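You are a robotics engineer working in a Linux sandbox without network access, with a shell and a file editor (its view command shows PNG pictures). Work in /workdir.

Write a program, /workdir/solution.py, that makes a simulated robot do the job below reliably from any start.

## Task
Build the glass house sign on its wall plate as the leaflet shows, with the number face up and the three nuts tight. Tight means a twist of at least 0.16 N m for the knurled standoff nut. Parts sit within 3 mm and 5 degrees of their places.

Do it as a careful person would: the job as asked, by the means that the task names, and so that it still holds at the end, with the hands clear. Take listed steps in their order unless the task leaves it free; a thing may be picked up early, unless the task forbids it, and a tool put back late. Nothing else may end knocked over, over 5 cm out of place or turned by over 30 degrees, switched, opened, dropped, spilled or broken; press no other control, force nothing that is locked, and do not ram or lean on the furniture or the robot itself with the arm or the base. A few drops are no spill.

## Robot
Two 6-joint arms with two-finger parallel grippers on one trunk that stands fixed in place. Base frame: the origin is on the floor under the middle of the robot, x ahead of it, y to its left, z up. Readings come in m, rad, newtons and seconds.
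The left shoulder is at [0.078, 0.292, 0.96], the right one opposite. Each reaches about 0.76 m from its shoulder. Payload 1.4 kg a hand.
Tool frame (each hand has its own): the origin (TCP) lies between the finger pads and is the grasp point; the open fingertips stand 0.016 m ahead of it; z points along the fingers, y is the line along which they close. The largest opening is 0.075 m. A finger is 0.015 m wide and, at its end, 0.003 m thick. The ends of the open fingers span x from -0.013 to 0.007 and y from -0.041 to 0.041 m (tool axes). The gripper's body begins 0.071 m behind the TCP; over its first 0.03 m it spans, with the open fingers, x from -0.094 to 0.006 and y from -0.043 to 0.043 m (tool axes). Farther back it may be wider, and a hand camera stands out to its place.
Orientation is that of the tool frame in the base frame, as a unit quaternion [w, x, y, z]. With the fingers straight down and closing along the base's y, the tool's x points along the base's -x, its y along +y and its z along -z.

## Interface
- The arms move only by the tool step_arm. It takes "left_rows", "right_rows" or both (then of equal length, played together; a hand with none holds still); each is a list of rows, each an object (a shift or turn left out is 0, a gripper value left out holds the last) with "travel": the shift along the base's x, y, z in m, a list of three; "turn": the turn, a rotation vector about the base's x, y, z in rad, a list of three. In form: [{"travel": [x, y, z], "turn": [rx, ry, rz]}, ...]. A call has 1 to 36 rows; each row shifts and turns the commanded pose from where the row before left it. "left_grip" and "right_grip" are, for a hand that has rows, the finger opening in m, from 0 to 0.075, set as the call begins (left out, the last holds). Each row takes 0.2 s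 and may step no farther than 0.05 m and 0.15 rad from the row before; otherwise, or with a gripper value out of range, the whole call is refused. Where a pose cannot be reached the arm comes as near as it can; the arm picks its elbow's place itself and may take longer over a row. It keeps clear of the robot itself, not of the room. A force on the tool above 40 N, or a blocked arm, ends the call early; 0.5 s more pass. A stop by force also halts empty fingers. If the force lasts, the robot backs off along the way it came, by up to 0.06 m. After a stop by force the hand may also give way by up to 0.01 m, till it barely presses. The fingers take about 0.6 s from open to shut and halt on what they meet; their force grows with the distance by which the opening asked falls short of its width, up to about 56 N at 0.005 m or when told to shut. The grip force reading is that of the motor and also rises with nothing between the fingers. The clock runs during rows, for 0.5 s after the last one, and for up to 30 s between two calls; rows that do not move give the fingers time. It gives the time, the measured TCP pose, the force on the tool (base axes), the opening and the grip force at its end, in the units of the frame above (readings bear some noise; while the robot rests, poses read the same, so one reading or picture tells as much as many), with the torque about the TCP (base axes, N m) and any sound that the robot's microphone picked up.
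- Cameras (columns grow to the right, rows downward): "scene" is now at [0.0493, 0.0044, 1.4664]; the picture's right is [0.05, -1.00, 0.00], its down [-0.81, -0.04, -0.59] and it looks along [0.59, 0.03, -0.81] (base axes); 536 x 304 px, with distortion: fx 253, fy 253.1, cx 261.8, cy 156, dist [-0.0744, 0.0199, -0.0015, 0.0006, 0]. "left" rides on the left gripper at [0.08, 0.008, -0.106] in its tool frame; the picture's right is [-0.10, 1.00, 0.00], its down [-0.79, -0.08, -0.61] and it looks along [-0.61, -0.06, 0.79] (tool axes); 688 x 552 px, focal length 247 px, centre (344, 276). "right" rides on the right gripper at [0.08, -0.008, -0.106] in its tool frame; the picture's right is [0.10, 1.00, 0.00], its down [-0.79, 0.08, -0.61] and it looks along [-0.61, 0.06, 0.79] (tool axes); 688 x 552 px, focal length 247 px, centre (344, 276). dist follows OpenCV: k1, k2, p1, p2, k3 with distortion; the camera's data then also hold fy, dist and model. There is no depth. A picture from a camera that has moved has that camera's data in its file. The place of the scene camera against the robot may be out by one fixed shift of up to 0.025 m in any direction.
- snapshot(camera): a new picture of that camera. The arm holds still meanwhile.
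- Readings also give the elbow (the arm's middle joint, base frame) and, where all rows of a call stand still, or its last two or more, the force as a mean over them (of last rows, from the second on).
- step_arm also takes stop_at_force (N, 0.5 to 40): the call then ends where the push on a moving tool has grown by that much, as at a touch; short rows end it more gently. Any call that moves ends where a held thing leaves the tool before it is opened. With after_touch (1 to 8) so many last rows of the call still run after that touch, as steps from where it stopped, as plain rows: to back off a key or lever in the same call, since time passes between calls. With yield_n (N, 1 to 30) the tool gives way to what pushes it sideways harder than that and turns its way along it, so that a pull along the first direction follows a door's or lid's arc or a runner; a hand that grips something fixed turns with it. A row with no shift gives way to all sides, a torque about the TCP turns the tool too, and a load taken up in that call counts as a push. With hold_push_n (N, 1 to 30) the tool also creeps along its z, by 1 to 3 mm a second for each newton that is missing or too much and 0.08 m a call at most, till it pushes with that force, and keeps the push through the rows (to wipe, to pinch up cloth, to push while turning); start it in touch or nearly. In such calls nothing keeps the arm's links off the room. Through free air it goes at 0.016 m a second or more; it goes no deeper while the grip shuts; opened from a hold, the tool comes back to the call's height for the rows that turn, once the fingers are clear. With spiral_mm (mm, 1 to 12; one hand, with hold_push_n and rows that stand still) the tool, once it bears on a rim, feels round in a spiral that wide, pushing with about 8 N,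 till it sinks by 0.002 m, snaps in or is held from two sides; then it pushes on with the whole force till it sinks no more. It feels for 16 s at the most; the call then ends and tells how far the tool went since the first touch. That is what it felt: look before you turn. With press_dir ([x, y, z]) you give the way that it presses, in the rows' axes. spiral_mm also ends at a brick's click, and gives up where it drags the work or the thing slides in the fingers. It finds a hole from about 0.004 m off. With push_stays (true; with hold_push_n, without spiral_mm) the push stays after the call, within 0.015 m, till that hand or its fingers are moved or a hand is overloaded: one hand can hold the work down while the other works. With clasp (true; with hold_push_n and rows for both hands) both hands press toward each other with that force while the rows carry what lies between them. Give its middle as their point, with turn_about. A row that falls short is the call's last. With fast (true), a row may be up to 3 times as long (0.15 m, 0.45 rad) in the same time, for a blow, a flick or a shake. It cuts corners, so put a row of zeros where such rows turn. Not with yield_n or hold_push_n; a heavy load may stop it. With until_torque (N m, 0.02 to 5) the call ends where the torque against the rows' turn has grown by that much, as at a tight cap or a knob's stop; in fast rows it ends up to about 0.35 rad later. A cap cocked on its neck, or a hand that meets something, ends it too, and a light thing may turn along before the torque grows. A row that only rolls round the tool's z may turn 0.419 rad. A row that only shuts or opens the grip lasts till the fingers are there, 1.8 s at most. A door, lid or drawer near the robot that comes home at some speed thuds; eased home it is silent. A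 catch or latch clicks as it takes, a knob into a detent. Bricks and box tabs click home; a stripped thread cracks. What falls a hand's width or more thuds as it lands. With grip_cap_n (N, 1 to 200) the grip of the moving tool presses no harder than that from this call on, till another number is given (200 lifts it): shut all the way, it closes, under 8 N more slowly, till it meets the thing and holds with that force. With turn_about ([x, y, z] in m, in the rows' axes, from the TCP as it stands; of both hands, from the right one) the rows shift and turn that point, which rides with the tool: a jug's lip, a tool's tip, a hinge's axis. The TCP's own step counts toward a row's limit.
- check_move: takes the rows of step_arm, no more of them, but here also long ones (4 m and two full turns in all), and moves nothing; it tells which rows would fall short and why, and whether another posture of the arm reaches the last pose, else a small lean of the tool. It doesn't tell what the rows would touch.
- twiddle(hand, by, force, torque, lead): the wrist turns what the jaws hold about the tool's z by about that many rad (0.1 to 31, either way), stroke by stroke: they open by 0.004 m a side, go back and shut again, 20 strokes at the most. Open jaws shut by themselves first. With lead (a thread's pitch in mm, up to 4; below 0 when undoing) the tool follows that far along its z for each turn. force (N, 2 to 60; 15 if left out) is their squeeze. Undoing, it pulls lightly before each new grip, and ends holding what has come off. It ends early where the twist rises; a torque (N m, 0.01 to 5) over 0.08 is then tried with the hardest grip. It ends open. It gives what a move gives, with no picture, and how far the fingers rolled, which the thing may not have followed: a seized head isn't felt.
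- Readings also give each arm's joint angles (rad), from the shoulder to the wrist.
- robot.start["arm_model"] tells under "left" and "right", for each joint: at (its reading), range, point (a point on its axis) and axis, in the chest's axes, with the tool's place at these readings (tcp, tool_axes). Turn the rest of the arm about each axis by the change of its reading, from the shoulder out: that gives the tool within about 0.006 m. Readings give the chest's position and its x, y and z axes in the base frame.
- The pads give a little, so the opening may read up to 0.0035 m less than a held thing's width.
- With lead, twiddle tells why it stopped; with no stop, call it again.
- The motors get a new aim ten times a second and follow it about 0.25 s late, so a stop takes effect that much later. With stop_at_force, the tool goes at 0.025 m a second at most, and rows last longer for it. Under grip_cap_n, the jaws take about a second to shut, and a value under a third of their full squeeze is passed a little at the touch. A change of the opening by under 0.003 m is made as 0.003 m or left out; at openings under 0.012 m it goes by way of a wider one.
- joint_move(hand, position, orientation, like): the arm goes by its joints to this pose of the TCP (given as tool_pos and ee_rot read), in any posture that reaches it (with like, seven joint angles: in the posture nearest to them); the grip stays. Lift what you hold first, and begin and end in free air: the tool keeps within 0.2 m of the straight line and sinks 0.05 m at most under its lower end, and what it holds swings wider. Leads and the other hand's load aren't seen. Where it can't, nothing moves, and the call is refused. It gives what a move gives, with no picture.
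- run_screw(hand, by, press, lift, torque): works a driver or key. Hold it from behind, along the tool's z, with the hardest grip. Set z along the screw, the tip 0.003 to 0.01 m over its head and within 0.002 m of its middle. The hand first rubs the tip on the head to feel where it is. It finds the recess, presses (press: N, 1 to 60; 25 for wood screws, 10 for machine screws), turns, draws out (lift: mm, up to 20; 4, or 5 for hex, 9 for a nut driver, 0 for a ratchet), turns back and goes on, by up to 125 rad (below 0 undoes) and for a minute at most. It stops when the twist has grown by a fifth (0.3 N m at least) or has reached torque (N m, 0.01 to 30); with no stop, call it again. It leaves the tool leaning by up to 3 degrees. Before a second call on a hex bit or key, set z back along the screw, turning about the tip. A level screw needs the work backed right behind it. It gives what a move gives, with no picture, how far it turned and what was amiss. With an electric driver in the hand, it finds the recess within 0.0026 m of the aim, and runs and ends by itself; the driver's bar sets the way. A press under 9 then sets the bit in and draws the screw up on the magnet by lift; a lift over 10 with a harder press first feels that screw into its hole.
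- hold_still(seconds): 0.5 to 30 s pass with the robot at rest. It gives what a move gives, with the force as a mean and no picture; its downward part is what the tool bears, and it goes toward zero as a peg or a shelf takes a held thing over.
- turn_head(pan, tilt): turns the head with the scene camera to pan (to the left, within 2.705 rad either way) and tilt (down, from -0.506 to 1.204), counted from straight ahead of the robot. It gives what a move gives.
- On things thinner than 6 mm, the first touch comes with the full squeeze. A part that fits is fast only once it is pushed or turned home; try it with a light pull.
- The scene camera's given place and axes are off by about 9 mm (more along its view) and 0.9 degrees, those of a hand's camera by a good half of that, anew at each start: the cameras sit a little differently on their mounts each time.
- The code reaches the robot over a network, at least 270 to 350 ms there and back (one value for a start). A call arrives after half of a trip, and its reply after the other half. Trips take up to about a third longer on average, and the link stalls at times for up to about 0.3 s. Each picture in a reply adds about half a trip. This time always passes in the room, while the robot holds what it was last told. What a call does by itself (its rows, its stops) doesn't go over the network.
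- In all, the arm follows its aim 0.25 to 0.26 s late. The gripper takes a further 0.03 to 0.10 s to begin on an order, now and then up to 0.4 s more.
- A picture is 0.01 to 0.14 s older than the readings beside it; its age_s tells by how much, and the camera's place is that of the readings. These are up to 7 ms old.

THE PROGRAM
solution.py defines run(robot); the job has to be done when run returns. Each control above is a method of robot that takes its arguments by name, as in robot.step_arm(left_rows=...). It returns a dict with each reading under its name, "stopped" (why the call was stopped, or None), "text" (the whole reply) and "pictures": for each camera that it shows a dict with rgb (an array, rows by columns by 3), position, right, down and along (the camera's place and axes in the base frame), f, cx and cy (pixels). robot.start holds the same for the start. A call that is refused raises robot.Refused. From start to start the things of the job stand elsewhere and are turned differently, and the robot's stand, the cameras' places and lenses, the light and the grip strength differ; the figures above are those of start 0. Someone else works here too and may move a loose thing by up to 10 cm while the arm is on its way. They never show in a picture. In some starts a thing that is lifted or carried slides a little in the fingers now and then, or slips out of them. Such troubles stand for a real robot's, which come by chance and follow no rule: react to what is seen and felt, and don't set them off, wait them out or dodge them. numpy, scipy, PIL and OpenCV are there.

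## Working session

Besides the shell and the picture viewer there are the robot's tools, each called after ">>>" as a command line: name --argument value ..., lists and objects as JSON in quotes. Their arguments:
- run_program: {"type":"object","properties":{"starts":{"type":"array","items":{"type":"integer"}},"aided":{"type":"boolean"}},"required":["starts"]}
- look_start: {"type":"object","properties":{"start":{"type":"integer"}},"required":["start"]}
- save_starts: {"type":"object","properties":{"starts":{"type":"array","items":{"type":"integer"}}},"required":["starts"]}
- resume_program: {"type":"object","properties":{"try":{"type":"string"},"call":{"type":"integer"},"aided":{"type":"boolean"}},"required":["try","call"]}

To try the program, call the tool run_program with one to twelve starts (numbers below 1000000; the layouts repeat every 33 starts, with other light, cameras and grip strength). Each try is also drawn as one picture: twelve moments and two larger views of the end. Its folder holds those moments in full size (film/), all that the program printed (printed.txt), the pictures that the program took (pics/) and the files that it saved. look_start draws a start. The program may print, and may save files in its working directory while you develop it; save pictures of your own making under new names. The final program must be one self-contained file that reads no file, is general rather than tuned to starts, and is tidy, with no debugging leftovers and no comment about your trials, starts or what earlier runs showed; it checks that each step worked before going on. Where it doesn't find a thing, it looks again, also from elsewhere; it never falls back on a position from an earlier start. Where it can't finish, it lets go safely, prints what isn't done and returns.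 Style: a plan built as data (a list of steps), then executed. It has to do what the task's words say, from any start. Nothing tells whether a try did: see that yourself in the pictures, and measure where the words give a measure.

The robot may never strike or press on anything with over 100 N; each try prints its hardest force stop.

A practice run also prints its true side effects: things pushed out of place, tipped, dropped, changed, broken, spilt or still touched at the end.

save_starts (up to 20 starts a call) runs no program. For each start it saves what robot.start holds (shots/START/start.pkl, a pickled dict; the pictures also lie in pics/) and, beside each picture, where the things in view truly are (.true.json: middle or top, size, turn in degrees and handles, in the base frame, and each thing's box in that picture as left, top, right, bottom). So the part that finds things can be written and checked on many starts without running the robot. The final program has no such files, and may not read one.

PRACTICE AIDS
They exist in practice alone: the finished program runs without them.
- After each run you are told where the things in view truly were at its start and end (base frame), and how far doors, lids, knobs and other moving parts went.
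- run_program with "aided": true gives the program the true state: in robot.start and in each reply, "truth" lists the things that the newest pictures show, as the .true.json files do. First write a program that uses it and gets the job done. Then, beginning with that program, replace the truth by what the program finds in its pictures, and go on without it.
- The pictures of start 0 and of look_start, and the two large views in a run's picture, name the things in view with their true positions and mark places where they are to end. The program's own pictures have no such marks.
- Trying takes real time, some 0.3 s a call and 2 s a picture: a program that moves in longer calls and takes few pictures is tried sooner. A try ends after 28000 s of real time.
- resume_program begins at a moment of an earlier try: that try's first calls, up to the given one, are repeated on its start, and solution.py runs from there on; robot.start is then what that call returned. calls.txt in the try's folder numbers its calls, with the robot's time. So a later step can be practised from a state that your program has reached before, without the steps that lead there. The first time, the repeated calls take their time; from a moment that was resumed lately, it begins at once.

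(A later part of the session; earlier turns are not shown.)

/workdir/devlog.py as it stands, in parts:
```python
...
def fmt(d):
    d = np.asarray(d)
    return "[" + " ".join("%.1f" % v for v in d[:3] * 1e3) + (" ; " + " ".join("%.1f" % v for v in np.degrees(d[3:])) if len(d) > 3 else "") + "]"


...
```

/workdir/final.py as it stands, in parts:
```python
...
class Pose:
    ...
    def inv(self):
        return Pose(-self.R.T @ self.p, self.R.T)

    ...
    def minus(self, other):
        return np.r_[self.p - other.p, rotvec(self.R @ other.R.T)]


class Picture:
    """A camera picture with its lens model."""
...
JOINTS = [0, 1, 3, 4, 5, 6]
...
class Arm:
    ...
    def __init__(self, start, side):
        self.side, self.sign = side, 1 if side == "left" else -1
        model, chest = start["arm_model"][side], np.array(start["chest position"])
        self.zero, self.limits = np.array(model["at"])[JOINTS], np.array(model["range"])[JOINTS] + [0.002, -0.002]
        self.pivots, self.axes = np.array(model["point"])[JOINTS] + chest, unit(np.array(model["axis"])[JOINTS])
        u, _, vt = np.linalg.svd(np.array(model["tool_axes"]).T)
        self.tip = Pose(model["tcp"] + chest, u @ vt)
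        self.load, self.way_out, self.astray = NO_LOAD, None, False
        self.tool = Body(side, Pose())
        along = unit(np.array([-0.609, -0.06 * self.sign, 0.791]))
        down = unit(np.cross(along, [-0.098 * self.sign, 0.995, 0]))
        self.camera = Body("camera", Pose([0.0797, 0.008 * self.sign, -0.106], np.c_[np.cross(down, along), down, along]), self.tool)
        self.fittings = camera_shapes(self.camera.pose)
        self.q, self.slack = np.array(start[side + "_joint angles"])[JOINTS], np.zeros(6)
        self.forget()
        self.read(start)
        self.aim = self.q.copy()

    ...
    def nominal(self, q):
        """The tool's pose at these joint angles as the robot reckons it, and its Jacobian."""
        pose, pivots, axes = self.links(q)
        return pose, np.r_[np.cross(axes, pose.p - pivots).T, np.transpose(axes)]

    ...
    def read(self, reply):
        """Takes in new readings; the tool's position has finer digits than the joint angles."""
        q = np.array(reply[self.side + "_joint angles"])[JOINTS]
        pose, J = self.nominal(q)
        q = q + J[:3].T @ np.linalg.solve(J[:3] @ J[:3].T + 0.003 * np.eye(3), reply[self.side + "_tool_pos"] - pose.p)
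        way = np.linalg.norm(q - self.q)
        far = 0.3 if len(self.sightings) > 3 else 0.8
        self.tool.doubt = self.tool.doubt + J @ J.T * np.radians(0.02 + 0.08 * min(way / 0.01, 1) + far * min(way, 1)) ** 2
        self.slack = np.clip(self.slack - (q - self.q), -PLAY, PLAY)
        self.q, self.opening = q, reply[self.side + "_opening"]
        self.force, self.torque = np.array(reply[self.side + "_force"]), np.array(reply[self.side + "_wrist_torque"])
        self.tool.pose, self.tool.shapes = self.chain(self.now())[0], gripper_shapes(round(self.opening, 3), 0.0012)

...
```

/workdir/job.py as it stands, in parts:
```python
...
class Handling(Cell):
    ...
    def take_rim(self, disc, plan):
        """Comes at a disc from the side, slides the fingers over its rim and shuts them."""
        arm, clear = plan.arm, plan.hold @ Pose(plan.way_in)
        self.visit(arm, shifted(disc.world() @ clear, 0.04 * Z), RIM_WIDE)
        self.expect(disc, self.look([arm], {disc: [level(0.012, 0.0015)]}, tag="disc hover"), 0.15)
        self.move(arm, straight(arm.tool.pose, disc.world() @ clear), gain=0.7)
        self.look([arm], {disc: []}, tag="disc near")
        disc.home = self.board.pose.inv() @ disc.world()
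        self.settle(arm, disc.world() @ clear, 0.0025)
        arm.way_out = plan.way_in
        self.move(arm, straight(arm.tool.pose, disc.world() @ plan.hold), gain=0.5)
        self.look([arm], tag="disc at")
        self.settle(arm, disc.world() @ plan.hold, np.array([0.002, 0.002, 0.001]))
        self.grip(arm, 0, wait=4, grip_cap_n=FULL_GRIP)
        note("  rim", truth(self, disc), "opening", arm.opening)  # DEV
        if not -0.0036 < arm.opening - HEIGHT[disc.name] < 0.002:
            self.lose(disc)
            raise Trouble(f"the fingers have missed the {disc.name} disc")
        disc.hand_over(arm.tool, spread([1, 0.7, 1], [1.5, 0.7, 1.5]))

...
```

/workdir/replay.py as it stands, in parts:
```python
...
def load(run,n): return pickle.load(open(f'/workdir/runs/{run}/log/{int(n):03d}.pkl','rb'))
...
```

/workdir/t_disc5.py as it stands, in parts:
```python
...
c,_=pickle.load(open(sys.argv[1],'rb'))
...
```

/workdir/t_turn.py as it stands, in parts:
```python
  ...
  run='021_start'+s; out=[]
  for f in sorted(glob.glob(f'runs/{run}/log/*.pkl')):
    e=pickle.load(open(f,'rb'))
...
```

```bash
cd /workdir; export OMP_NUM_THREADS=1; cat > t_cond.py <<'E'
from replay import *
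from devlog import fmt
import os
for run in sorted(glob.glob('runs/029_*')):
    run=run[5:]; c,_=pickle.load(open(f'runs/{run}/ck_02.pkl','rb'))
    base={}
    for f in sorted(glob.glob(f'runs/{run}/log/*.pkl')):
        e=pickle.load(open(f,'rb')); r=e['reply']
        for k,p in e['pics']:
            a=c.arms[k=='right']; q=np.array(r[k+'_joint angles'])[JOINTS]; nom,J=a.nominal(q); nom.p=np.array(r[k+'_tool_pos'])
            d=(nom.inv()@Picture(p).given).minus(a.camera.pose); base.setdefault(k,d); d=d-base[k]
            s=np.linalg.svd(J*np.repeat([1,0.2],3)[:,None])[1][-1]
            if e['tag'] in('disc hover','disc near','disc at') or np.linalg.norm(d[:3])>0.0015 or np.linalg.norm(d[3:])>0.005: print(run[9:],f[-7:-4],e['tag'],k,np.degrees(q).round(0),'smin %.3f'%s,'drift',fmt(d))
E
python t_cond.py
```

```text
100 005 disc hover right [-23.  70.  83. -64.   8.  88.] smin 0.017 drift [0.4 -0.5 0.3 ; -0.1 0.0 -0.2]
100 006 disc near right [-23.  76.  79. -65.   6.  86.] smin 0.015 drift [0.5 -0.7 0.4 ; -0.1 -0.1 -0.1]
100 007 disc at right [-21.  72.  95. -77.   8.  89.] smin 0.019 drift [0.4 -0.6 0.9 ; -0.2 -0.1 -0.5]
101 005 disc hover right [-21.  64.  99. -70.   8. -90.] smin 0.018 drift [-0.5 -0.2 -0.2 ; 0.1 0.3 -0.3]
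101 006 disc near right [-21.  71.  95. -73.   8. -90.] smin 0.017 drift [-0.9 -0.4 -0.4 ; 0.1 0.3 -0.2]
101 007 disc at right [-18.  70. 102. -79.  11. -89.] smin 0.024 drift [-1.2 0.2 -0.1 ; 0.0 0.3 -0.1]
102 009 grasp right [45. 47. 91. -5. 87. -1.] smin 0.072 drift [0.0 0.2 0.3 ; -0.0 -0.3 -0.1]
102 012 aim left [ 23.  46.  68.  17.  58. -27.] smin 0.052 drift [-0.8 -1.2 -0.4 ; -0.0 0.2 -0.0]
102 013 fed left [ 23.  46.  68.  17.  58. -27.] smin 0.052 drift [-0.7 -1.3 -0.1 ; -0.0 0.2 -0.0]
102 014 done left [ 23.  46.  68.  17.  58. -27.] smin 0.052 drift [-0.7 -1.6 0.8 ; 0.1 0.1 0.1]
102 018 aim left [36. 50. 55. 27. 91. -0.] smin 0.044 drift [1.7 -0.0 0.7 ; -0.1 0.4 -0.0]
102 026 hover right [51. 60. 54. 18. 88. -1.] smin 0.044 drift [0.0 1.0 -0.1 ; -0.1 -0.2 -0.3]
102 031 done left [ 30.  35.  87.   6.  61. -23.] smin 0.065 drift [-0.9 -1.2 -0.4 ; 0.0 0.2 -0.1]
102 032 disc hover left [-10.  63. 100. -76.  35.  89.] smin 0.067 drift [-1.0 -0.6 -0.6 ; -0.1 0.0 -0.1]
102 033 disc near left [-10.  71.  95. -79.  35.  89.] smin 0.068 drift [-1.0 -0.6 -1.0 ; 0.0 0.0 0.2]
102 034 disc at left [ -5.  71.  96. -79.  40.  89.] smin 0.075 drift [-0.7 -0.0 -0.7 ; -0.0 0.0 0.1]
102 041 disc low left [ 24.  68.  92. -73.  69.  90.] smin 0.105 drift [-2.6 -0.3 -1.4 ; 0.0 0.3 0.1]
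102 059 over left [ 30.  35.  87.   6.  62. -22.] smin 0.065 drift [-0.5 -1.7 0.5 ; 0.0 0.1 0.1]
102 063 disc hover right [-32.  87.  42. -40.   7.  85.] smin 0.016 drift [-0.5 -0.0 -0.3 ; -0.0 -0.1 0.0]
102 064 disc near right [-32.  98.  30. -44.   5.  91.] smin 0.011 drift [0.5 -0.7 -0.2 ; 0.1 -0.1 0.8]
102 065 disc at right [-31.  80.  69. -63.   7.  88.] smin 0.016 drift [-3.1 3.9 1.2 ; -0.1 -0.8 -0.8]
103 005 disc hover right [-25.  65.  94. -69.  25.  92.] smin 0.051 drift [-0.5 0.0 -0.8 ; 0.0 -0.0 0.1]
103 006 disc near right [-25.  72.  92. -73.  25.  92.] smin 0.051 drift [-0.5 0.4 0.3 ; -0.0 -0.1 -0.1]
103 007 disc at right [-21.  74.  86. -70.  28.  93.] smin 0.058 drift [-0.5 0.3 -0.8 ; -0.0 -0.1 -0.0]
105 003 out right [30. 55. 33. 64. 99. 11.] smin 0.021 drift [-0.6 0.2 -0.2 ; 0.1 0.3 -0.0]
105 005 disc hover right [ -9.  59. 110. -78.  38.  88.] smin 0.068 drift [-0.6 0.2 -0.6 ; 0.1 0.1 -0.0]
105 006 disc near right [ -9.  68. 106. -82.  37.  88.] smin 0.068 drift [-1.2 0.1 -0.8 ; 0.1 0.2 -0.1]
105 007 disc at right [ -4.  68. 105. -81.  42.  89.] smin 0.076 drift [-0.6 0.4 -0.7 ; 0.1 0.3 -0.0]
106 005 disc hover right [-17.  78.  64. -53.   8.  91.] smin 0.019 drift [0.1 -0.6 -0.2 ; -0.0 0.0 0.1]
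106 006 disc near right [-17.  85.  58. -52.   8.  90.] smin 0.018 drift [-0.2 0.3 0.4 ; -0.1 -0.1 -0.1]
106 007 disc at right [-14.  78.  76. -65.  10.  92.] smin 0.023 drift [0.7 -0.2 0.1 ; -0.0 -0.1 -0.0]
112 005 disc hover right [-19.  60. 111. -79.  30.  86.] smin 0.057 drift [0.3 0.1 -0.1 ; 0.0 -0.1 0.0]
112 006 disc near right [-20.  68. 108. -84.  30.  86.] smin 0.058 drift [0.2 0.7 -0.0 ; 0.1 -0.1 -0.0]
112 007 disc at right [-16.  69. 103. -79.  34.  85.] smin 0.064 drift [-0.2 0.1 -0.4 ; 0.0 0.0 -0.0]
116 004 out left [ -0.  57.  29.  73.  64. -49.] smin 0.017 drift [-2.3 1.8 -2.7 ; -0.6 -0.6 0.4]
116 004 out right [-10.  54.  34.  76.  64. -60.] smin 0.023 drift [0.8 0.8 2.2 ; -0.4 0.3 0.0]
116 005 disc hover right [-29.  68.  83. -64.   7.  90.] smin 0.016 drift [-0.5 -0.2 -1.5 ; 0.0 -0.1 0.1]
116 006 disc near right [-29.  76.  78. -67.   6.  92.] smin 0.015 drift [-0.1 0.1 -0.7 ; 0.0 0.0 0.1]
116 007 disc at right [-25.  77.  80. -69.  11.  93.] smin 0.025 drift [0.2 -0.2 -0.8 ; 0.0 -0.1 0.1]
127 005 disc hover right [-16.  62. 104. -74.  39.  93.] smin 0.071 drift [-0.3 1.0 -0.1 ; -0.0 0.0 0.0]
127 006 disc near right [-17.  70. 101. -78.  39.  93.] smin 0.073 drift [-0.3 0.6 0.1 ; -0.1 -0.0 -0.0]
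127 007 disc at right [-13.  72.  95. -73.  43.  93.] smin 0.078 drift [-0.6 1.0 -0.1 ; -0.1 0.1 -0.1]
130 005 disc hover right [ -5.  60. 107. -76.  46.  88.] smin 0.079 drift [0.1 0.1 -0.1 ; 0.1 0.0 0.2]
130 006 disc near right [ -5.  69. 102. -80.  46.  88.] smin 0.081 drift [-1.0 0.2 -0.2 ; 0.0 0.0 0.1]
130 007 disc at right [ -2.  72.  94. -75.  48.  88.] smin 0.085 drift [-0.4 0.1 -0.3 ; 0.0 0.1 0.0]
```

```bash
cd /workdir && ls && wc -l vis.py kit.py arm.py find.py cell.py job.py solution.py && cmp solution.py final.py && echo same
```

```text
__pycache__
arm.py
build.py
cell.py
dev_rim.py
dev_solution.py
devlog.py
final.py
find.py
job.py
kit.py
lint.py
m0.py
old
pics
replay.py
runs
shots
show.py
solution.py
start0
sub.py
t_block.py
t_body.py
t_bush.py
t_cond.py
t_disc.py
t_disc2.py
t_disc3.py
t_disc4.py
t_disc5.py
t_disc6.py
t_dry.py
t_find.py
t_find2.py
t_fing.py
t_first.py
t_gauge.py
t_gauge2.py
t_gauge3.py
t_holes.py
t_look.py
t_meet.py
t_out.py
t_shift.py
t_side.py
t_turn.py
t_turn2.py
tmp
vis.py
   469 vis.py
   140 kit.py
   220 arm.py
    85 find.py
   331 cell.py
   856 job.py
  2069 solution.py
  4170 total
same
```

```bash
cd /workdir && cat job.py
```

```text
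from cell import *

# How high over an upright part's origin the fingertips take it.
GRIP_HEIGHT = {"long": 0.013, "short": 0.006, "bush": -0.0005, "nut": 0.006}
# Heights at which a part may be let go on its stud, the best first.
RELEASE = {"long": (0.063, 0.073, 0.088), "short": (0.094, 0.104), "bush": (0.115,), "nut": (0.1205,),
           "green": (SEAT["green"], 0.098), "clear": (SEAT["clear"], 0.111)}
# Finger openings: to take a small part, to let it go, to come at a disc's rim and to leave it.
WIDE, AJAR, RIM_WIDE, RIM_AJAR = 0.04, 0.034, 0.028, 0.017
# The turn (degrees) that starts a nut on its thread before it is let go.
FIRST_TURN = -20
ASIDE = np.array([0, 25, -25, 50, -50, 75, -75, 100, -100])
# The thread's pitch, and the twist that a nut is given, with a margin over the 0.16 N m that count as tight.
LEAD, TWIST = 0.001, 0.2
# The height at which a nut takes its thread, and the turns from there to its seat.
THREAD_TOP = STUD_TOP - 0.0025
FREE_TURNS = (THREAD_TOP - SEAT["nut"]) / LEAD
LIGHT_GRIP, FIRM_GRIP, FULL_GRIP = 8, 48, 200
# How far beyond its axis and over its seat the fingertips hold a nut to turn it; the best first.
NUT_HOLDS = [(0.004, 0, 0.002), (0, 0, 0.004), (-0.002, 0, 0.005)]
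# The forces with which a fingertip presses on the clear disc and drags it.
PRESS, DRAG = 6, 5
# How far over its seat a part may rest on its stud.
LEEWAY = {"long": 0.001, "short": 0.001, "bush": 0.0045, "nut": 0.0075}
# Places of the left hand (x, y, z over the board; yaw, pitch) for the first look, and for a search.
SURVEY = [(-0.2, 0.18, 0.19, -15, 35), (-0.06, 0.13, 0.19, -15, 55)]
OUTLOOKS = [(-0.17, 0.15, 0.17, 0, 15), (-0.04, 0.13, 0.17, -15, 30), (0, 0.3, 0.17, -55, 30), (-0.28, 0.3, 0.2, 15, 15)]
# A hand, its pose on a disc in the disc's frame, its ways off the rim before and after,
# and either the height at which it lets go on the studs or the angle of a turn on the spot.
DiscPlan = namedtuple("DiscPlan", "arm hold way_in way_out release turn")
# A hand, its pitch, the number of its hold on a nut, and the yaws at which a stroke begins and ends.
StrokePlan = namedtuple("StrokePlan", "arm pitch hold first last")


def level(span, step):
    return lattice((slide(X), span, step), (slide(Y), span, step))


def grip_point(part):
    """Where the fingertips take a small part, the way it rests."""
    kind, up = part.name, part.axis()[2]
    if up > 0.7:
        return part.world().p + GRIP_HEIGHT[kind] * Z
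    if up > -0.7:
        return part.middle() + (0.004 - RADIUS[kind]) * Z
    return part.middle() - HEIGHT[kind] / 6 * Z


class Handling(Cell):
    """Finding, taking and setting down the parts."""

    def stud(self, i, height):
        return self.plate.world()(STUDS[i] + height * Z)

    def mounted(self, kind, stud):
        return next((part for part in self.parts if part.name == kind and part.stud == stud), None)

    def mount(self, part, stud, height):
        """Notes that a small part is on a stud."""
        part.parent, part.pose, part.stud = self.plate, Pose(STUDS[stud] + height * Z), stud
        part.shapes, part.doubt = part_shapes(part.name, ANY), resting(0.5)

    def on_stud(self, views, kind, stud):
        """The best fit of a small part to the pictures, anywhere on a stud where it may rest."""
        half = LEEWAY[kind] / 2
        return match(views, kind, [Pose(self.stud(stud, SEAT[kind] + half))], lattice((slide(Z), half + 0.0005, 0.0005)), True)

    def gather(self):
        """Finds all that has been lost, the discs first."""
        for part in sorted(self.lost, key=lambda part: part.name in SMALL):
            (self.search if part.name in SMALL else self.search_disc)(part)
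            self.lost.remove(part)
            self.parts.insert(0, part)

    def search_disc(self, disc):
        """Finds a disc that lies flat on its post, on the studs' tips or on the barrels."""
        kind, views = disc.name, []
        for outlook in SURVEY + OUTLOOKS[:2]:
            views += [View(view.picture, view.camera, view.bodies + [disc]) for view in self.look_out(*outlook)]
            guesses = []
            for place, span in ((rest_place(kind), 0.04), (self.plate.pose(STUD_TOP * Z), 0.02), (self.plate.pose(SEAT[kind] * Z), 0.004)):
                disc.pose = Pose(place)
                scan(views, disc, level(span, 0.002))
                find_turn(views, disc, 1.0)
                fit(views, {disc: (disc.pose, resting(3, 3))}, (4, 3, 2))
                guesses.append((agreement(views, [disc]) or 0, span, disc.pose))
            share, span, disc.pose = max(guesses, key=lambda guess: guess[0])
            note("  disc guess", *["%.2f %s" % (g[0], fmt(g[2].minus(Pose()))) for g in guesses], truth(self, disc))  # DEV
            if share > 0.5:
                disc.hand_over(self.plate if span < 0.01 else self.board, resting(1.5, 1.5))
                return
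        raise Trouble(f"the {kind} disc is not to be found")

    def search(self, part):
        """Finds a small part that has left its place, looking from more places till it shows plainly."""
        finds = []
        for find in self.finds(part):
            finds.append(find)
            if find[0].evidence > 75 or find[1] is not None:
                break
        if not finds:
            raise Trouble(f"the {part.name} is not to be found")
        best, stud = max(finds, key=lambda find: (find[1] is not None, find[0].evidence))
        middle = self.plate.world().inv()(best.pose(HEIGHT[part.name] / 2 * Z))
        for i, place in enumerate(STUDS):
            if np.linalg.norm((middle - place)[:2]) < 0.005 and abs(middle[2] - SEAT[part.name] - HEIGHT[part.name] / 2) < 0.008:
                stud = i
        if stud is not None and not self.mounted(part.name, stud):
            self.mount(part, stud, np.clip(middle[2] - HEIGHT[part.name] / 2 - SEAT[part.name], 0, LEEWAY[part.name]) + SEAT[part.name])
            return
        part.pose, part.stud, part.turns = self.board.pose.inv() @ best.pose, None, 0
        part.shapes, part.doubt = part_shapes(part.name, PALE if part.pose.p[2] < SEAT["short"] else ANY), resting(1.5, 5)
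        note("  found", truth(self, part))  # DEV

    def finds(self, part):
        """The places, each with its stud if any, where a lost small part still seems to be on a closer look."""
        kind, views, tried = part.name, [], []
        for outlook in OUTLOOKS:
            views += self.look_out(*outlook)
            guesses = [(self.on_stud(views, kind, stud), None, stud) for stud in range(3) if not self.mounted(kind, stud)]
            guesses += [(match(views, kind, rest_poses(kind, point, 4), level(0.008, 0.0016)), point[2], None)
                        for point in blobs(views, supports(self.things()), part.middle(), 8)]
            guesses.append((match(views, kind, [part.world()], level(0.002, 0.001)), part.world()(part.cloud())[:, 2].min(), None))
            for guess, floor, stud in sorted(guesses, key=lambda g: -g[0].evidence)[:3]:
                middle = guess.pose(HEIGHT[kind] / 2 * Z)
                note("  guess", fmt(self.board.pose.inv()(middle)), stud, "%.0f %.2f" % guess[:2], np.round(guess.pose.R[:, 2], 1))  # DEV
                if guess.score > 0.45 and all(np.linalg.norm(middle - p) > 0.006 for p in tried):
                    tried.append(middle)
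                    best = self.confirm(part, views + self.peer(middle), np.r_[middle[:2], floor or 0], stud)
                    if best:
                        yield best, stud

    def confirm(self, part, views, point, stud):
        """The fit of this part to the pictures, on a stud or resting on a point; None if it is poor or another kind fits better."""
        kind = part.name
        if stud is not None:
            best = self.on_stud(views, kind, stud)
            note("  on stud", "%.0f %.2f" % best[:2], fmt(self.plate.world().inv()(best.pose.p)))  # DEV
            return best if best.score > 0.45 else None
        matches = {k: match(views, k, rest_poses(k, point, 12), level(0.005, 0.001)) for k in SMALL}
        best = matches[kind]
        note("  confirm", *["%s %.0f %.2f" % (k, *m[:2]) for k, m in matches.items()], fmt(self.board.pose.inv()(best.pose(HEIGHT[kind] / 2 * Z))), np.round(best.pose.R[:, 2], 2))  # DEV
        far = np.linalg.norm((best.pose.p - part.middle())[:2])
        return best if best.score > 0.5 + 0.3 * far and best.evidence > 0.8 * max(m.evidence for m in matches.values()) else None

    def pick(self, arm, part, R, opening=WIDE):
        """Takes a small part, with the tool's axes R."""
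        kind = part.name
        self.visit(arm, apex_at(part.middle() + [-0.01, 0, 0.055], R), opening)
        self.expect(part, self.look([arm], {part: [level(0.012, 0.001)]}, tag="hover"), 0.4)
        self.move(arm, [apex_at(grip_point(part) + height * Z, R) for height in (0.035, 0.018, 0.006)], gain=0.7)
        self.expect(part, self.look([arm], {part: []}, tag="grasp"), 0.15)
        goal = apex_at(grip_point(part), R)
        self.settle(arm, goal, np.array([0.0015, 0.0015, 0.001 if kind == "bush" else 0.0017]))
        self.grip(arm, 0, wait=4, grip_cap_n=12)
        note("  grasp miss", fmt(arm.tool.pose.p - goal.p), truth(self, part), "opening", arm.opening, STATE["reply"][arm.side + "_gripper_force"])  # DEV
        if not -0.0036 < arm.opening - part.width(R) < 0.002:
            self.lose(part)
            raise Trouble(f"the fingers have missed the {kind}")
        part.hand_over(arm.tool, spread([1, 0.3, 1], [0.4, 1.5, 0.4]))
        part.pose.p[1] = (FOOT[kind] - HEIGHT[kind]) / 2 * part.pose.R[1, 2]
        part.shapes = part_shapes(kind, ANY)

    def expect(self, part, views, share):
        """Gives a part up for lost if it should be in view and less than this share of its outline is in the pictures."""
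        seen = agreement(views, [part])
        if seen is not None and seen < share:
            self.lose(part)
            raise Trouble(f"the {part.name} is not where it should be")

    def holds(self, part):
        """The ways to take a small part where it rests: a hand, its axes and its opening."""
        point, lying = grip_point(part), abs(part.axis()[2]) < 0.7
        for margin, pitch, arm in product((0.02, 0.009), (45, 50, 30, 15, 0, -15, -30, -38),
                                          sorted(self.arms, key=lambda a: np.linalg.norm(a.pivots[0] - point))):
            yaws = heading(part.axis()) + np.arange(0, 360, 90) if lying else arm.bearing(point) + ASIDE
            for yaw in yaws:
                poses = [apex_at(point + height * Z, facing(yaw, pitch)) for height in (0.06, 0.03, 0.003)]
                opening = part.width(poses[0].R) + margin
                if arm.room(poses, 0.04) > 0.04 and all(self.clearance(arm, pose, opening, [part]) > 0.004 for pose in poses[::-1]):
                    yield arm, poses[0].R, opening
                    if not lying:
                        break

    def free_spot(self, arm, part, held, pitch, askew=180):
        """A tool pose at this pitch that sets a part, held thus in the tool's frame, on a free piece of the mat.

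        A part that comes to lie on its side points its top at the arm's shoulder, to within askew degrees."""
        R = facing(0, pitch)
        foot, hand = ((points @ R[2]).min() for points in (held(part.cloud()), np.concatenate([s.cloud for s in self.hand(arm, WIDE)])))
        height = max(0.001 - foot, 0.0035 - hand)
        taken = np.concatenate([body.world()(body.cloud()) for body in self.things() if body is not part])
        taken = taken[taken[:, 2] > self.board.pose.p[2] + 0.005, :2]
        for y, x in product((0.1, 0.05, 0.15, 0, -0.1, 0.2, 0.25, 0.3), (-0.1, -0.125, -0.075, -0.15)) if height + foot < 0.009 else ():
            point = self.board.pose([x, y * arm.sign, 0])
            for aside in ASIDE if np.linalg.norm(taken - point[:2], axis=1).min() > 0.027 else ():
                R = facing(arm.bearing(point) + aside, pitch)
                axis = R @ held.R[:, 2]
                toward = -unit(axis * [1, 1, 0]) @ rot(np.radians(arm.bearing(point)) * Z) @ X
                pose = Pose(point + height * Z - R @ held(HEIGHT[part.name] / 2 * Z) * [1, 1, 0], R)
                if ((abs(axis[2]) > 0.7 or (toward if part.name in TWO_ENDED else abs(toward)) >= np.cos(np.radians(askew)))
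                        and arm.room([shifted(pose, 0.05 * Z), pose], 0.05) > 0.05
                        and all(self.clearance(arm, shifted(pose, up * Z), WIDE, [part]) > 0.007 for up in (0.004, 0.04))):
                    return pose
        return None

    def plan_shift(self, part):
        """Chooses how to take a part and set it down again: upright if that can be done, else nearer to it or handier."""
        choices = []
        for i, (arm, R, opening) in enumerate(self.holds(part)):
            held = apex_at(grip_point(part), R).inv() @ part.world()
            for pitch in range(-42, 53, 2):
                up = (facing(0, pitch) @ held.R)[2, 2]
                tilt = np.degrees(np.arccos(np.clip(up if part.name in TWO_ENDED else abs(up), -1, 1)))
                for aim, within, cost, askew in ((0, 21, 0, 180), (90, 8, 50, 35), (90, 8, 100, 100), (180, 3, 150, 180)):
                    if abs(tilt - aim) < within:
                        cost += abs(tilt - aim) + 0.5 * i + max(0, -pitch - 30)
                        choices.append((cost, len(choices), arm, R, opening, held, pitch, askew))
        failed = set()
        for _, _, arm, R, opening, held, pitch, askew in sorted(choices):
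            key = (arm, pitch, askew, *np.round(held.R[:, 2], 1))
            put = None if key in failed else self.free_spot(arm, part, held, pitch, askew)
            if put:
                note("plan shift", arm.side, "take", round(heading(np.cross(R[:, 1], Z))), round(np.degrees(np.arcsin(-R[2, 0]))), opening, "put", pitch, askew, fmt(self.board.pose.inv()(put.p)), np.round((put @ held).R[:, 2], 2))  # DEV
                return arm, R, opening, put
            failed.add(key)
        raise Trouble(f"no hand can take the {part.name} from where it is")

    def put_down(self, arm, part, pose):
        """Lets a small part go at a tool pose. How it has come to rest is for a search to show."""
        self.visit(arm, shifted(pose, 0.025 * Z))
        self.look([arm], tag="put")
        self.move(arm, straight(arm.tool.pose, shifted(pose, 0.005 * Z)), gain=0.7)
        self.settle(arm, pose, np.array([0.004, 0.004, 0.0013]))
        self.lose(part)
        self.rise(arm, 0.03, grip=WIDE, pause=4)

    def take_rim(self, disc, plan):
        """Comes at a disc from the side, slides the fingers over its rim and shuts them."""
        arm, clear = plan.arm, plan.hold @ Pose(plan.way_in)
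        self.visit(arm, shifted(disc.world() @ clear, 0.04 * Z), RIM_WIDE)
        self.expect(disc, self.look([arm], {disc: [level(0.012, 0.0015)]}, tag="disc hover"), 0.15)
        self.move(arm, straight(arm.tool.pose, disc.world() @ clear), gain=0.7)
< truncated lines 244-593 >
...turn
            plan = self.plan_disc(disc)
            self.take_rim(disc, plan)
            if plan.turn is None:
                self.carry_disc(disc, plan)
            else:
                self.move(plan.arm, swing(plan.arm.tool.pose, disc.world().p, plan.turn), pace=0.012)
                self.leave_disc(plan.arm, disc, self.board, disc.home.p[2])
                find_turn(self.peer(disc.world().p), disc, 0.25)
        raise Trouble(f"the {kind} disc doesn't come to lie handily")

    def carry_disc(self, disc, plan):
        """Lifts a disc that is held by its rim and lowers it over the three studs, while the other hand's camera watches."""
        kind, arm, other = disc.name, plan.arm, self.other(plan.arm)
        holes = [(point, stud) for stud, point in enumerate(STUDS)]

        def over(height):
            place = self.plate.world() @ Pose(height * Z)
            return arm.eased(place @ disc.pose.inv(), place.p)

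        arm.load = (WEIGHT[kind], disc.pose.p)
        self.rise(arm, 0.04, gain=0.9, wait=1)
        self.look([arm], {disc: []}, tag="disc up")
        watch = self.watch_pose(arm, [over(STUD_TOP + 0.03), over(SEAT[kind])], self.plate.world()(STUD_TOP * Z), 0.12)
        self.travel({arm: over(STUD_TOP + 0.03), other: watch}, {other: OPEN}, pace=0.025)
        self.thread(arm, disc, over, holes, 0.003)
        self.move(arm, straight(arm.tool.pose, over(plan.release + 0.004), 0.006))
        self.centre(arm, disc, over, holes, plan.release)
        arm.way_out = plan.way_out
        self.leave_disc(arm, disc, self.plate, SEAT[kind])
        views = self.look([arm, other], {disc: [lattice((slide(X), 0.004, 0.001), (slide(Y), 0.004, 0.001), (turn(Z), 0.06, 0.02))]}, tag="disc done")
        self.report("done", disc, holes)  # DEV
        self.expect(disc, views, 0.35)
        if self.misses(disc, holes)[0] > 0.005:
            self.lose(disc)
            raise Trouble(f"the {kind} disc doesn't lie on the barrels")

    def centre(self, arm, disc, over, holes, height):
        """Brings a held disc to hover just over a height, with its holes well centred on the studs."""
        for _ in range(6):
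            self.watch(arm, disc, tag="disc low")
            self.report("low", disc, holes)  # DEV
            off, heights = self.misses(disc, holes)
            if off < (0.0006 if disc.name == "clear" else 0.0012) and heights.min() < height + 0.0017:
                break
            hover = np.clip(heights.mean(), height + 0.0008, max(heights.mean() - 0.003, height + 0.0013))
            self.nudge(arm, over(hover).minus(arm.tool.pose) * np.repeat([0.8, 0.5], 3))

    def gauge(self, kind):
        """How far each of the three mounted parts of a kind stands over its seat, seen from both sides, and how plainly it shows."""
        parts, results = [self.mounted(kind, stud) for stud in range(3)], []
        for part in parts:
            self.mount(part, part.stud, SEAT[kind] + 0.0018 * (kind == "bush"))
            part.doubt = spread([0.5, 0.5, 2], 0.02)
        views = self.peer(self.plate.world()(SEAT["nut"] * Z))
        for part in parts:
            without = [View(view.picture, view.camera, [body for body in view.bodies if body is not part]) for view in views]
            best = self.on_stud(without, kind, part.stud)
            self.mount(part, part.stud, self.plate.world().inv()(best.pose.p)[2])
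            results.append((part.pose.p[2] - SEAT[kind], best.score))
            note("  gauge", kind, part.stud, "%.1f %.0f %.2f" % (part.pose.p[2] * 1e3, *best[:2]), truth(self, part))  # DEV
        return results

    def stir_glass(self, ways):
        """Lays the shut fingers on the middle of the clear disc and slides it to and fro along these ways (degrees)."""
        point = self.plate.world()((SEAT["clear"] + HEIGHT["clear"]) * Z)
        choices = ((arm, pitch, self.best_yaw(arm, [point + 0.04 * Z, point + 0.002 * Z], pitch, 0, [self.disc("clear")], spare))
                   for spare in (0.11, 0.06, 0.02) for pitch in (45, 50, 55, 60)
                   for arm in sorted(self.arms, key=lambda a: np.linalg.norm(a.pivots[0] - point)))
        arm, pitch, yaw = next((choice for choice in choices if choice[2] is not None), (None, None, None))
        if arm is None:
            raise Trouble("no hand gets to the middle of the glass")
        R = facing(yaw, pitch)
        self.visit(arm, apex_at(point + 0.025 * Z, R), 0)
        self.look([arm], tag="stir")
        self.move(arm, straight(arm.tool.pose, apex_at(point + 0.002 * Z, R)), gain=0.7)
        note("  stir", arm.side, pitch, round(yaw), fmt(arm.tool.pose.minus(apex_at(point, R))))  # DEV
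        drags = [0 * X] + [side * rot(np.radians(way) * Z) @ X for way in ways for side in (1, -1)] + [0 * X]
        stops = [arm.aim] + [arm.pushing(apex_at(point + 0.002 * drag, R), DRAG * drag - PRESS * Z) for drag in drags] + [arm.aim]
        if STATE.get("trace"):  # DEV
            for a, b in zip(stops, stops[1:]):  # DEV
                self.play({arm: list(np.linspace(a, b, 9)[1:])}); self.picture(arm.side)  # DEV
                note("   drag", fmt(arm.tool.pose.minus(apex_at(point, R))), arm.force, truth(self, self.disc("clear")), truth(self, self.plate), *[truth(self, self.mounted("bush", i)) for i in range(3)])  # DEV
            stops = [arm.aim] * 2  # DEV
        self.play({arm: [aim for a, b in zip(stops, stops[1:]) for aim in np.linspace(a, b, 9)[1:]]})
        self.rise(arm, 0.03)
        for body in (self.plate, self.disc("clear")):
            body.doubt = body.doubt + resting(1, 1)

    def seat_bushes(self):
        """Where a bush rests on the glass beside its hole, shifts the clear disc till the bush drops in."""
        self.lay_disc("clear")
        for stud in range(3):
            self.slip_on("bush", stud)
        for ways in ((0, 90), (135, 45), (60, 160, 110), None):
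            heights, scores = zip(*self.gauge("bush"))
            if min(scores) < 0.25:
                self.lose(self.mounted("bush", np.argmin(scores)))
                raise Trouble("a bush is missing from its stud")
            if max(heights) < FOOT["bush"] / 2:
                for stud in range(3):
                    self.mount(self.mounted("bush", stud), stud, SEAT["bush"])
                return
            if ways:
                self.stir_glass(ways)
        raise Trouble("a bush doesn't go into the glass")

    def on_nut(self, nut, plan, yaw, up=0.0):
        """The tool's pose on a mounted nut at a yaw, or so far above it."""
        point = self.stud(nut.stud, SEAT["nut"] + up) + rot(np.radians(yaw) * Z) @ NUT_HOLDS[plan.hold]
        return apex_at(point, facing(yaw, plan.pitch))

    def plan_strokes(self, nut):
        """Chooses the hand, its lean, its hold and the widest range of yaws in which it can turn a nut."""
        skip, choices = [self.plate] + [part for part in self.parts if part.stud == nut.stud], []
        for arm, pitch, hold in product(self.arms, (45, 50, 55, 58, 60, 62), range(len(NUT_HOLDS))):
            plan, rooms = StrokePlan(arm, pitch, hold, 0, 0), {}
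            for way in (1, -1):
                for yaw in arm.bearing(nut.middle()) + way * np.arange(0, 46, 5):
                    poses = [self.on_nut(nut, plan, yaw, up) for up in (0.026, -0.002)]
                    room = arm.room(poses, 0.03)
                    if room < 0.03 or self.clearance(arm, poses[1], AJAR, skip) < 0.004:
                        break
                    rooms[yaw] = room
            for spare in (0.11, 0.07, 0.03):
                yaws = [yaw for yaw, room in rooms.items() if room > spare]
                if len(yaws) > 3:
                    merit = 50 * np.log(np.ptp(yaws)) - pitch - 12 * hold + 400 * spare - 10 * np.linalg.norm(nut.middle() - arm.pivots[0])
                    choices.append((merit, plan._replace(first=max(yaws), last=min(yaws))))
        if not choices:
            raise Trouble("no hand can turn the nut")
        plan = max(choices, key=lambda choice: choice[0])[1]  # DEV
        note("strokes", plan.arm.side, plan.pitch, plan.hold, round(plan.first), round(plan.last))  # DEV
        return max(choices, key=lambda choice: choice[0])[1]

    def stroke(self, nut, plan, force, careful=False):
        """Turns a nut by one stroke with this grip, and gives the twist read at the end.

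        A careful stroke looks at both of its ends and makes sure that the nut is there.
        One in which the fingers slide off is done again."""
        arm, first, last = plan.arm, plan.first, plan.last

        def round_to(end, grip, **options):
            start = heading(arm.tool.pose.R[:, 2])
            yaws = np.linspace(start, end, int(abs(end - start) / 7.5) + 2)[1:]
            self.move(arm, [self.on_nut(nut, plan, yaw) for yaw in yaws], grip, pace=0.045, **options)

        def empty():
            return arm.opening < 2 * RADIUS["nut"] - 0.0036

        for careful in (careful, True, True):
            round_to(first, AJAR, pause=3, gain=0.5)
            if careful:
                self.look([arm], tag="nut")
            self.settle(arm, self.on_nut(nut, plan, first), 0.002 if careful else 0.003)
            if careful:
                self.grip(arm, 0, wait=4, grip_cap_n=force)
                if empty():
                    self.lose(nut)
                    raise Trouble("the nut has come off its stud")
            was = nut_yaw(self, nut)  # DEV
            round_to(last, 0, pause=0 if careful else 5, wait=2, grip_cap_n=force)
            twist = (arm.torque + np.cross(arm.tool.pose.p - nut.middle(), arm.force))[2]
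            note("stroke", force, "nut %.0f" % ((nut_yaw(self, nut) - was - 10) % -360 + 10), "twist %.2f" % twist, "turns %.2f" % nut.turns, arm.force, STATE["reply"][arm.side + "_gripper_force"], fmt(arm.tool.pose.minus(self.on_nut(nut, plan, last))), truth(self, nut), truth(self, self.plate), STATE["reply"]["time"])  # DEV
            if not empty():
                nut.turns += (first - last) / 360
                nut.pose.p[2] = SEAT["nut"] + LEAD * max(FREE_TURNS - nut.turns, 0)
                if careful:
                    self.look([arm], tag="nut end")
                return twist
        raise Trouble("the fingers keep sliding off the nut")

    def screw_on(self, stud):
        """Puts a nut on a stud, runs it down in long strokes and tightens it in short ones, till it holds against the pads."""
        self.slip_on("nut", stud)
        nut = self.mounted("nut", stud)
        long = self.plan_strokes(nut)
        arm, middle, half = long.arm, (long.first + long.last) / 2, min((long.first - long.last) / 2, 20)
        short = long._replace(first=middle + half, last=middle - half)
        self.visit(arm, self.on_nut(nut, long, middle, 0.03), AJAR)
        self.look([arm], tag="nut")
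        self.move(arm, straight(arm.tool.pose, self.on_nut(nut, long, middle)), gain=0.7)
        # A light grip can't pass on much twist, so the reading then shows the joints' friction.
        idle = np.mean([self.stroke(nut, short, LIGHT_GRIP, careful) for careful in (True, False)])
        for count in range(int((FREE_TURNS - nut.turns) * 360 / (long.first - long.last) + 0.2)):
            self.stroke(nut, long, FIRM_GRIP, count % 15 == 0)
        twists, enough = [], FREE_TURNS + 0.5
        while len(twists) < 3 or nut.turns < enough or np.median(twists[-3:]) < idle + TWIST:
            if len(twists) * 2 * half > 3 * 360:
                raise Trouble(f"the nut turns on at {np.median(twists[-3:]) - idle:.2f} N m")
            twists.append(self.stroke(nut, short, FIRM_GRIP if nut.turns < enough + 0.1 else FULL_GRIP))
        print(f"Nut {stud + 1} holds against a twist of {np.median(twists[-3:]) - idle:.2f} N m.")
        self.grip(arm, AJAR, wait=4)
        self.rise(arm, 0.03)
        self.mount(nut, stud, SEAT["nut"])
        self.plate.doubt = self.plate.doubt + resting(0.7, 1.5)

    def inspect(self):
        """Checks that the nuts are all the way down, and tries any again that doesn't show so."""
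        for stud in range(3):
            if not self.mounted("nut", stud) or self.mounted("nut", stud).turns < FREE_TURNS:
                self.screw_on(stud)
        for _ in range(2):
            high = [stud for stud, (height, _) in enumerate(self.gauge("nut")) if height > 0.0025]
            if not high:
                return
            for stud in high:
                self.screw_on(stud)
        raise Trouble("a nut stands high on its stud")

    def stand_clear(self):
        self.park_both({arm: OPEN for arm in self.arms})


# A step's name, its action with any arguments, and whether the later steps depend on it.
Step = namedtuple("Step", "name action arguments vital", defaults=((), True))
PLAN = ([Step("find the board", Job.find_board), Step("check the hand cameras", Job.calibrate), Step("look over the kit", Job.survey)]
        + [Step(f"long barrel on stud {i + 1}", Job.slip_on, ("long", i)) for i in range(3)]
        + [Step("green disc", Job.lay_disc, ("green",))]
        + [Step(f"short barrel on stud {i + 1}", Job.slip_on, ("short", i)) for i in range(3)]
        + [Step("clear disc, number up", Job.lay_disc, ("clear",))]
        + [Step(f"bush on stud {i + 1}", Job.slip_on, ("bush", i)) for i in range(3)]
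        + [Step("bushes down in the glass", Job.seat_bushes)]
        + [Step(f"nut tight on stud {i + 1}", Job.screw_on, (i,), False) for i in range(3)]
        + [Step("last look at the sign", Job.inspect, (), False)])
RECOVERY = [Step("free the hands", Job.free_hands), Step("regain sight of the board", Job.regain_sight)]
STAND_CLEAR = Step("stand clear", Job.stand_clear)


def attempt(job, step):
    """Tells whether a step went through, and prints why if it didn't."""
    try:
        step.action(job, *step.arguments)
    except Exception as trouble:
        if not isinstance(trouble, Trouble): note(__import__("traceback").format_exc())  # DEV
        print(f"{step.name}: {trouble}")
        note("TROUBLE", step.name, trouble, STATE["reply"].get("time"))  # DEV
        dump(job)  # DEV
        return False
    return True


def carry_out(job, step):
    """Tries a step several times, and recovers after each try that goes wrong."""
    for _ in range(4):
        if attempt(job, step):
            return True
        if not all(any(attempt(job, remedy) for _ in range(3)) for remedy in RECOVERY):
            break
    return False


def run(robot):
    job, undone = Job(robot), []
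    for i, step in enumerate(PLAN):
        note("##", i, step.name)  # DEV
        if not carry_out(job, step):
            undone += PLAN[i:] if step.vital else [step]
            if step.vital:
                break
        checkpoint(job, "%02d" % i)  # DEV
    if not carry_out(job, STAND_CLEAR):
        undone.append(STAND_CLEAR)
    print("Not done: " + "; ".join(step.name for step in undone) if undone else "The sign is built and its nuts are tight.")
```

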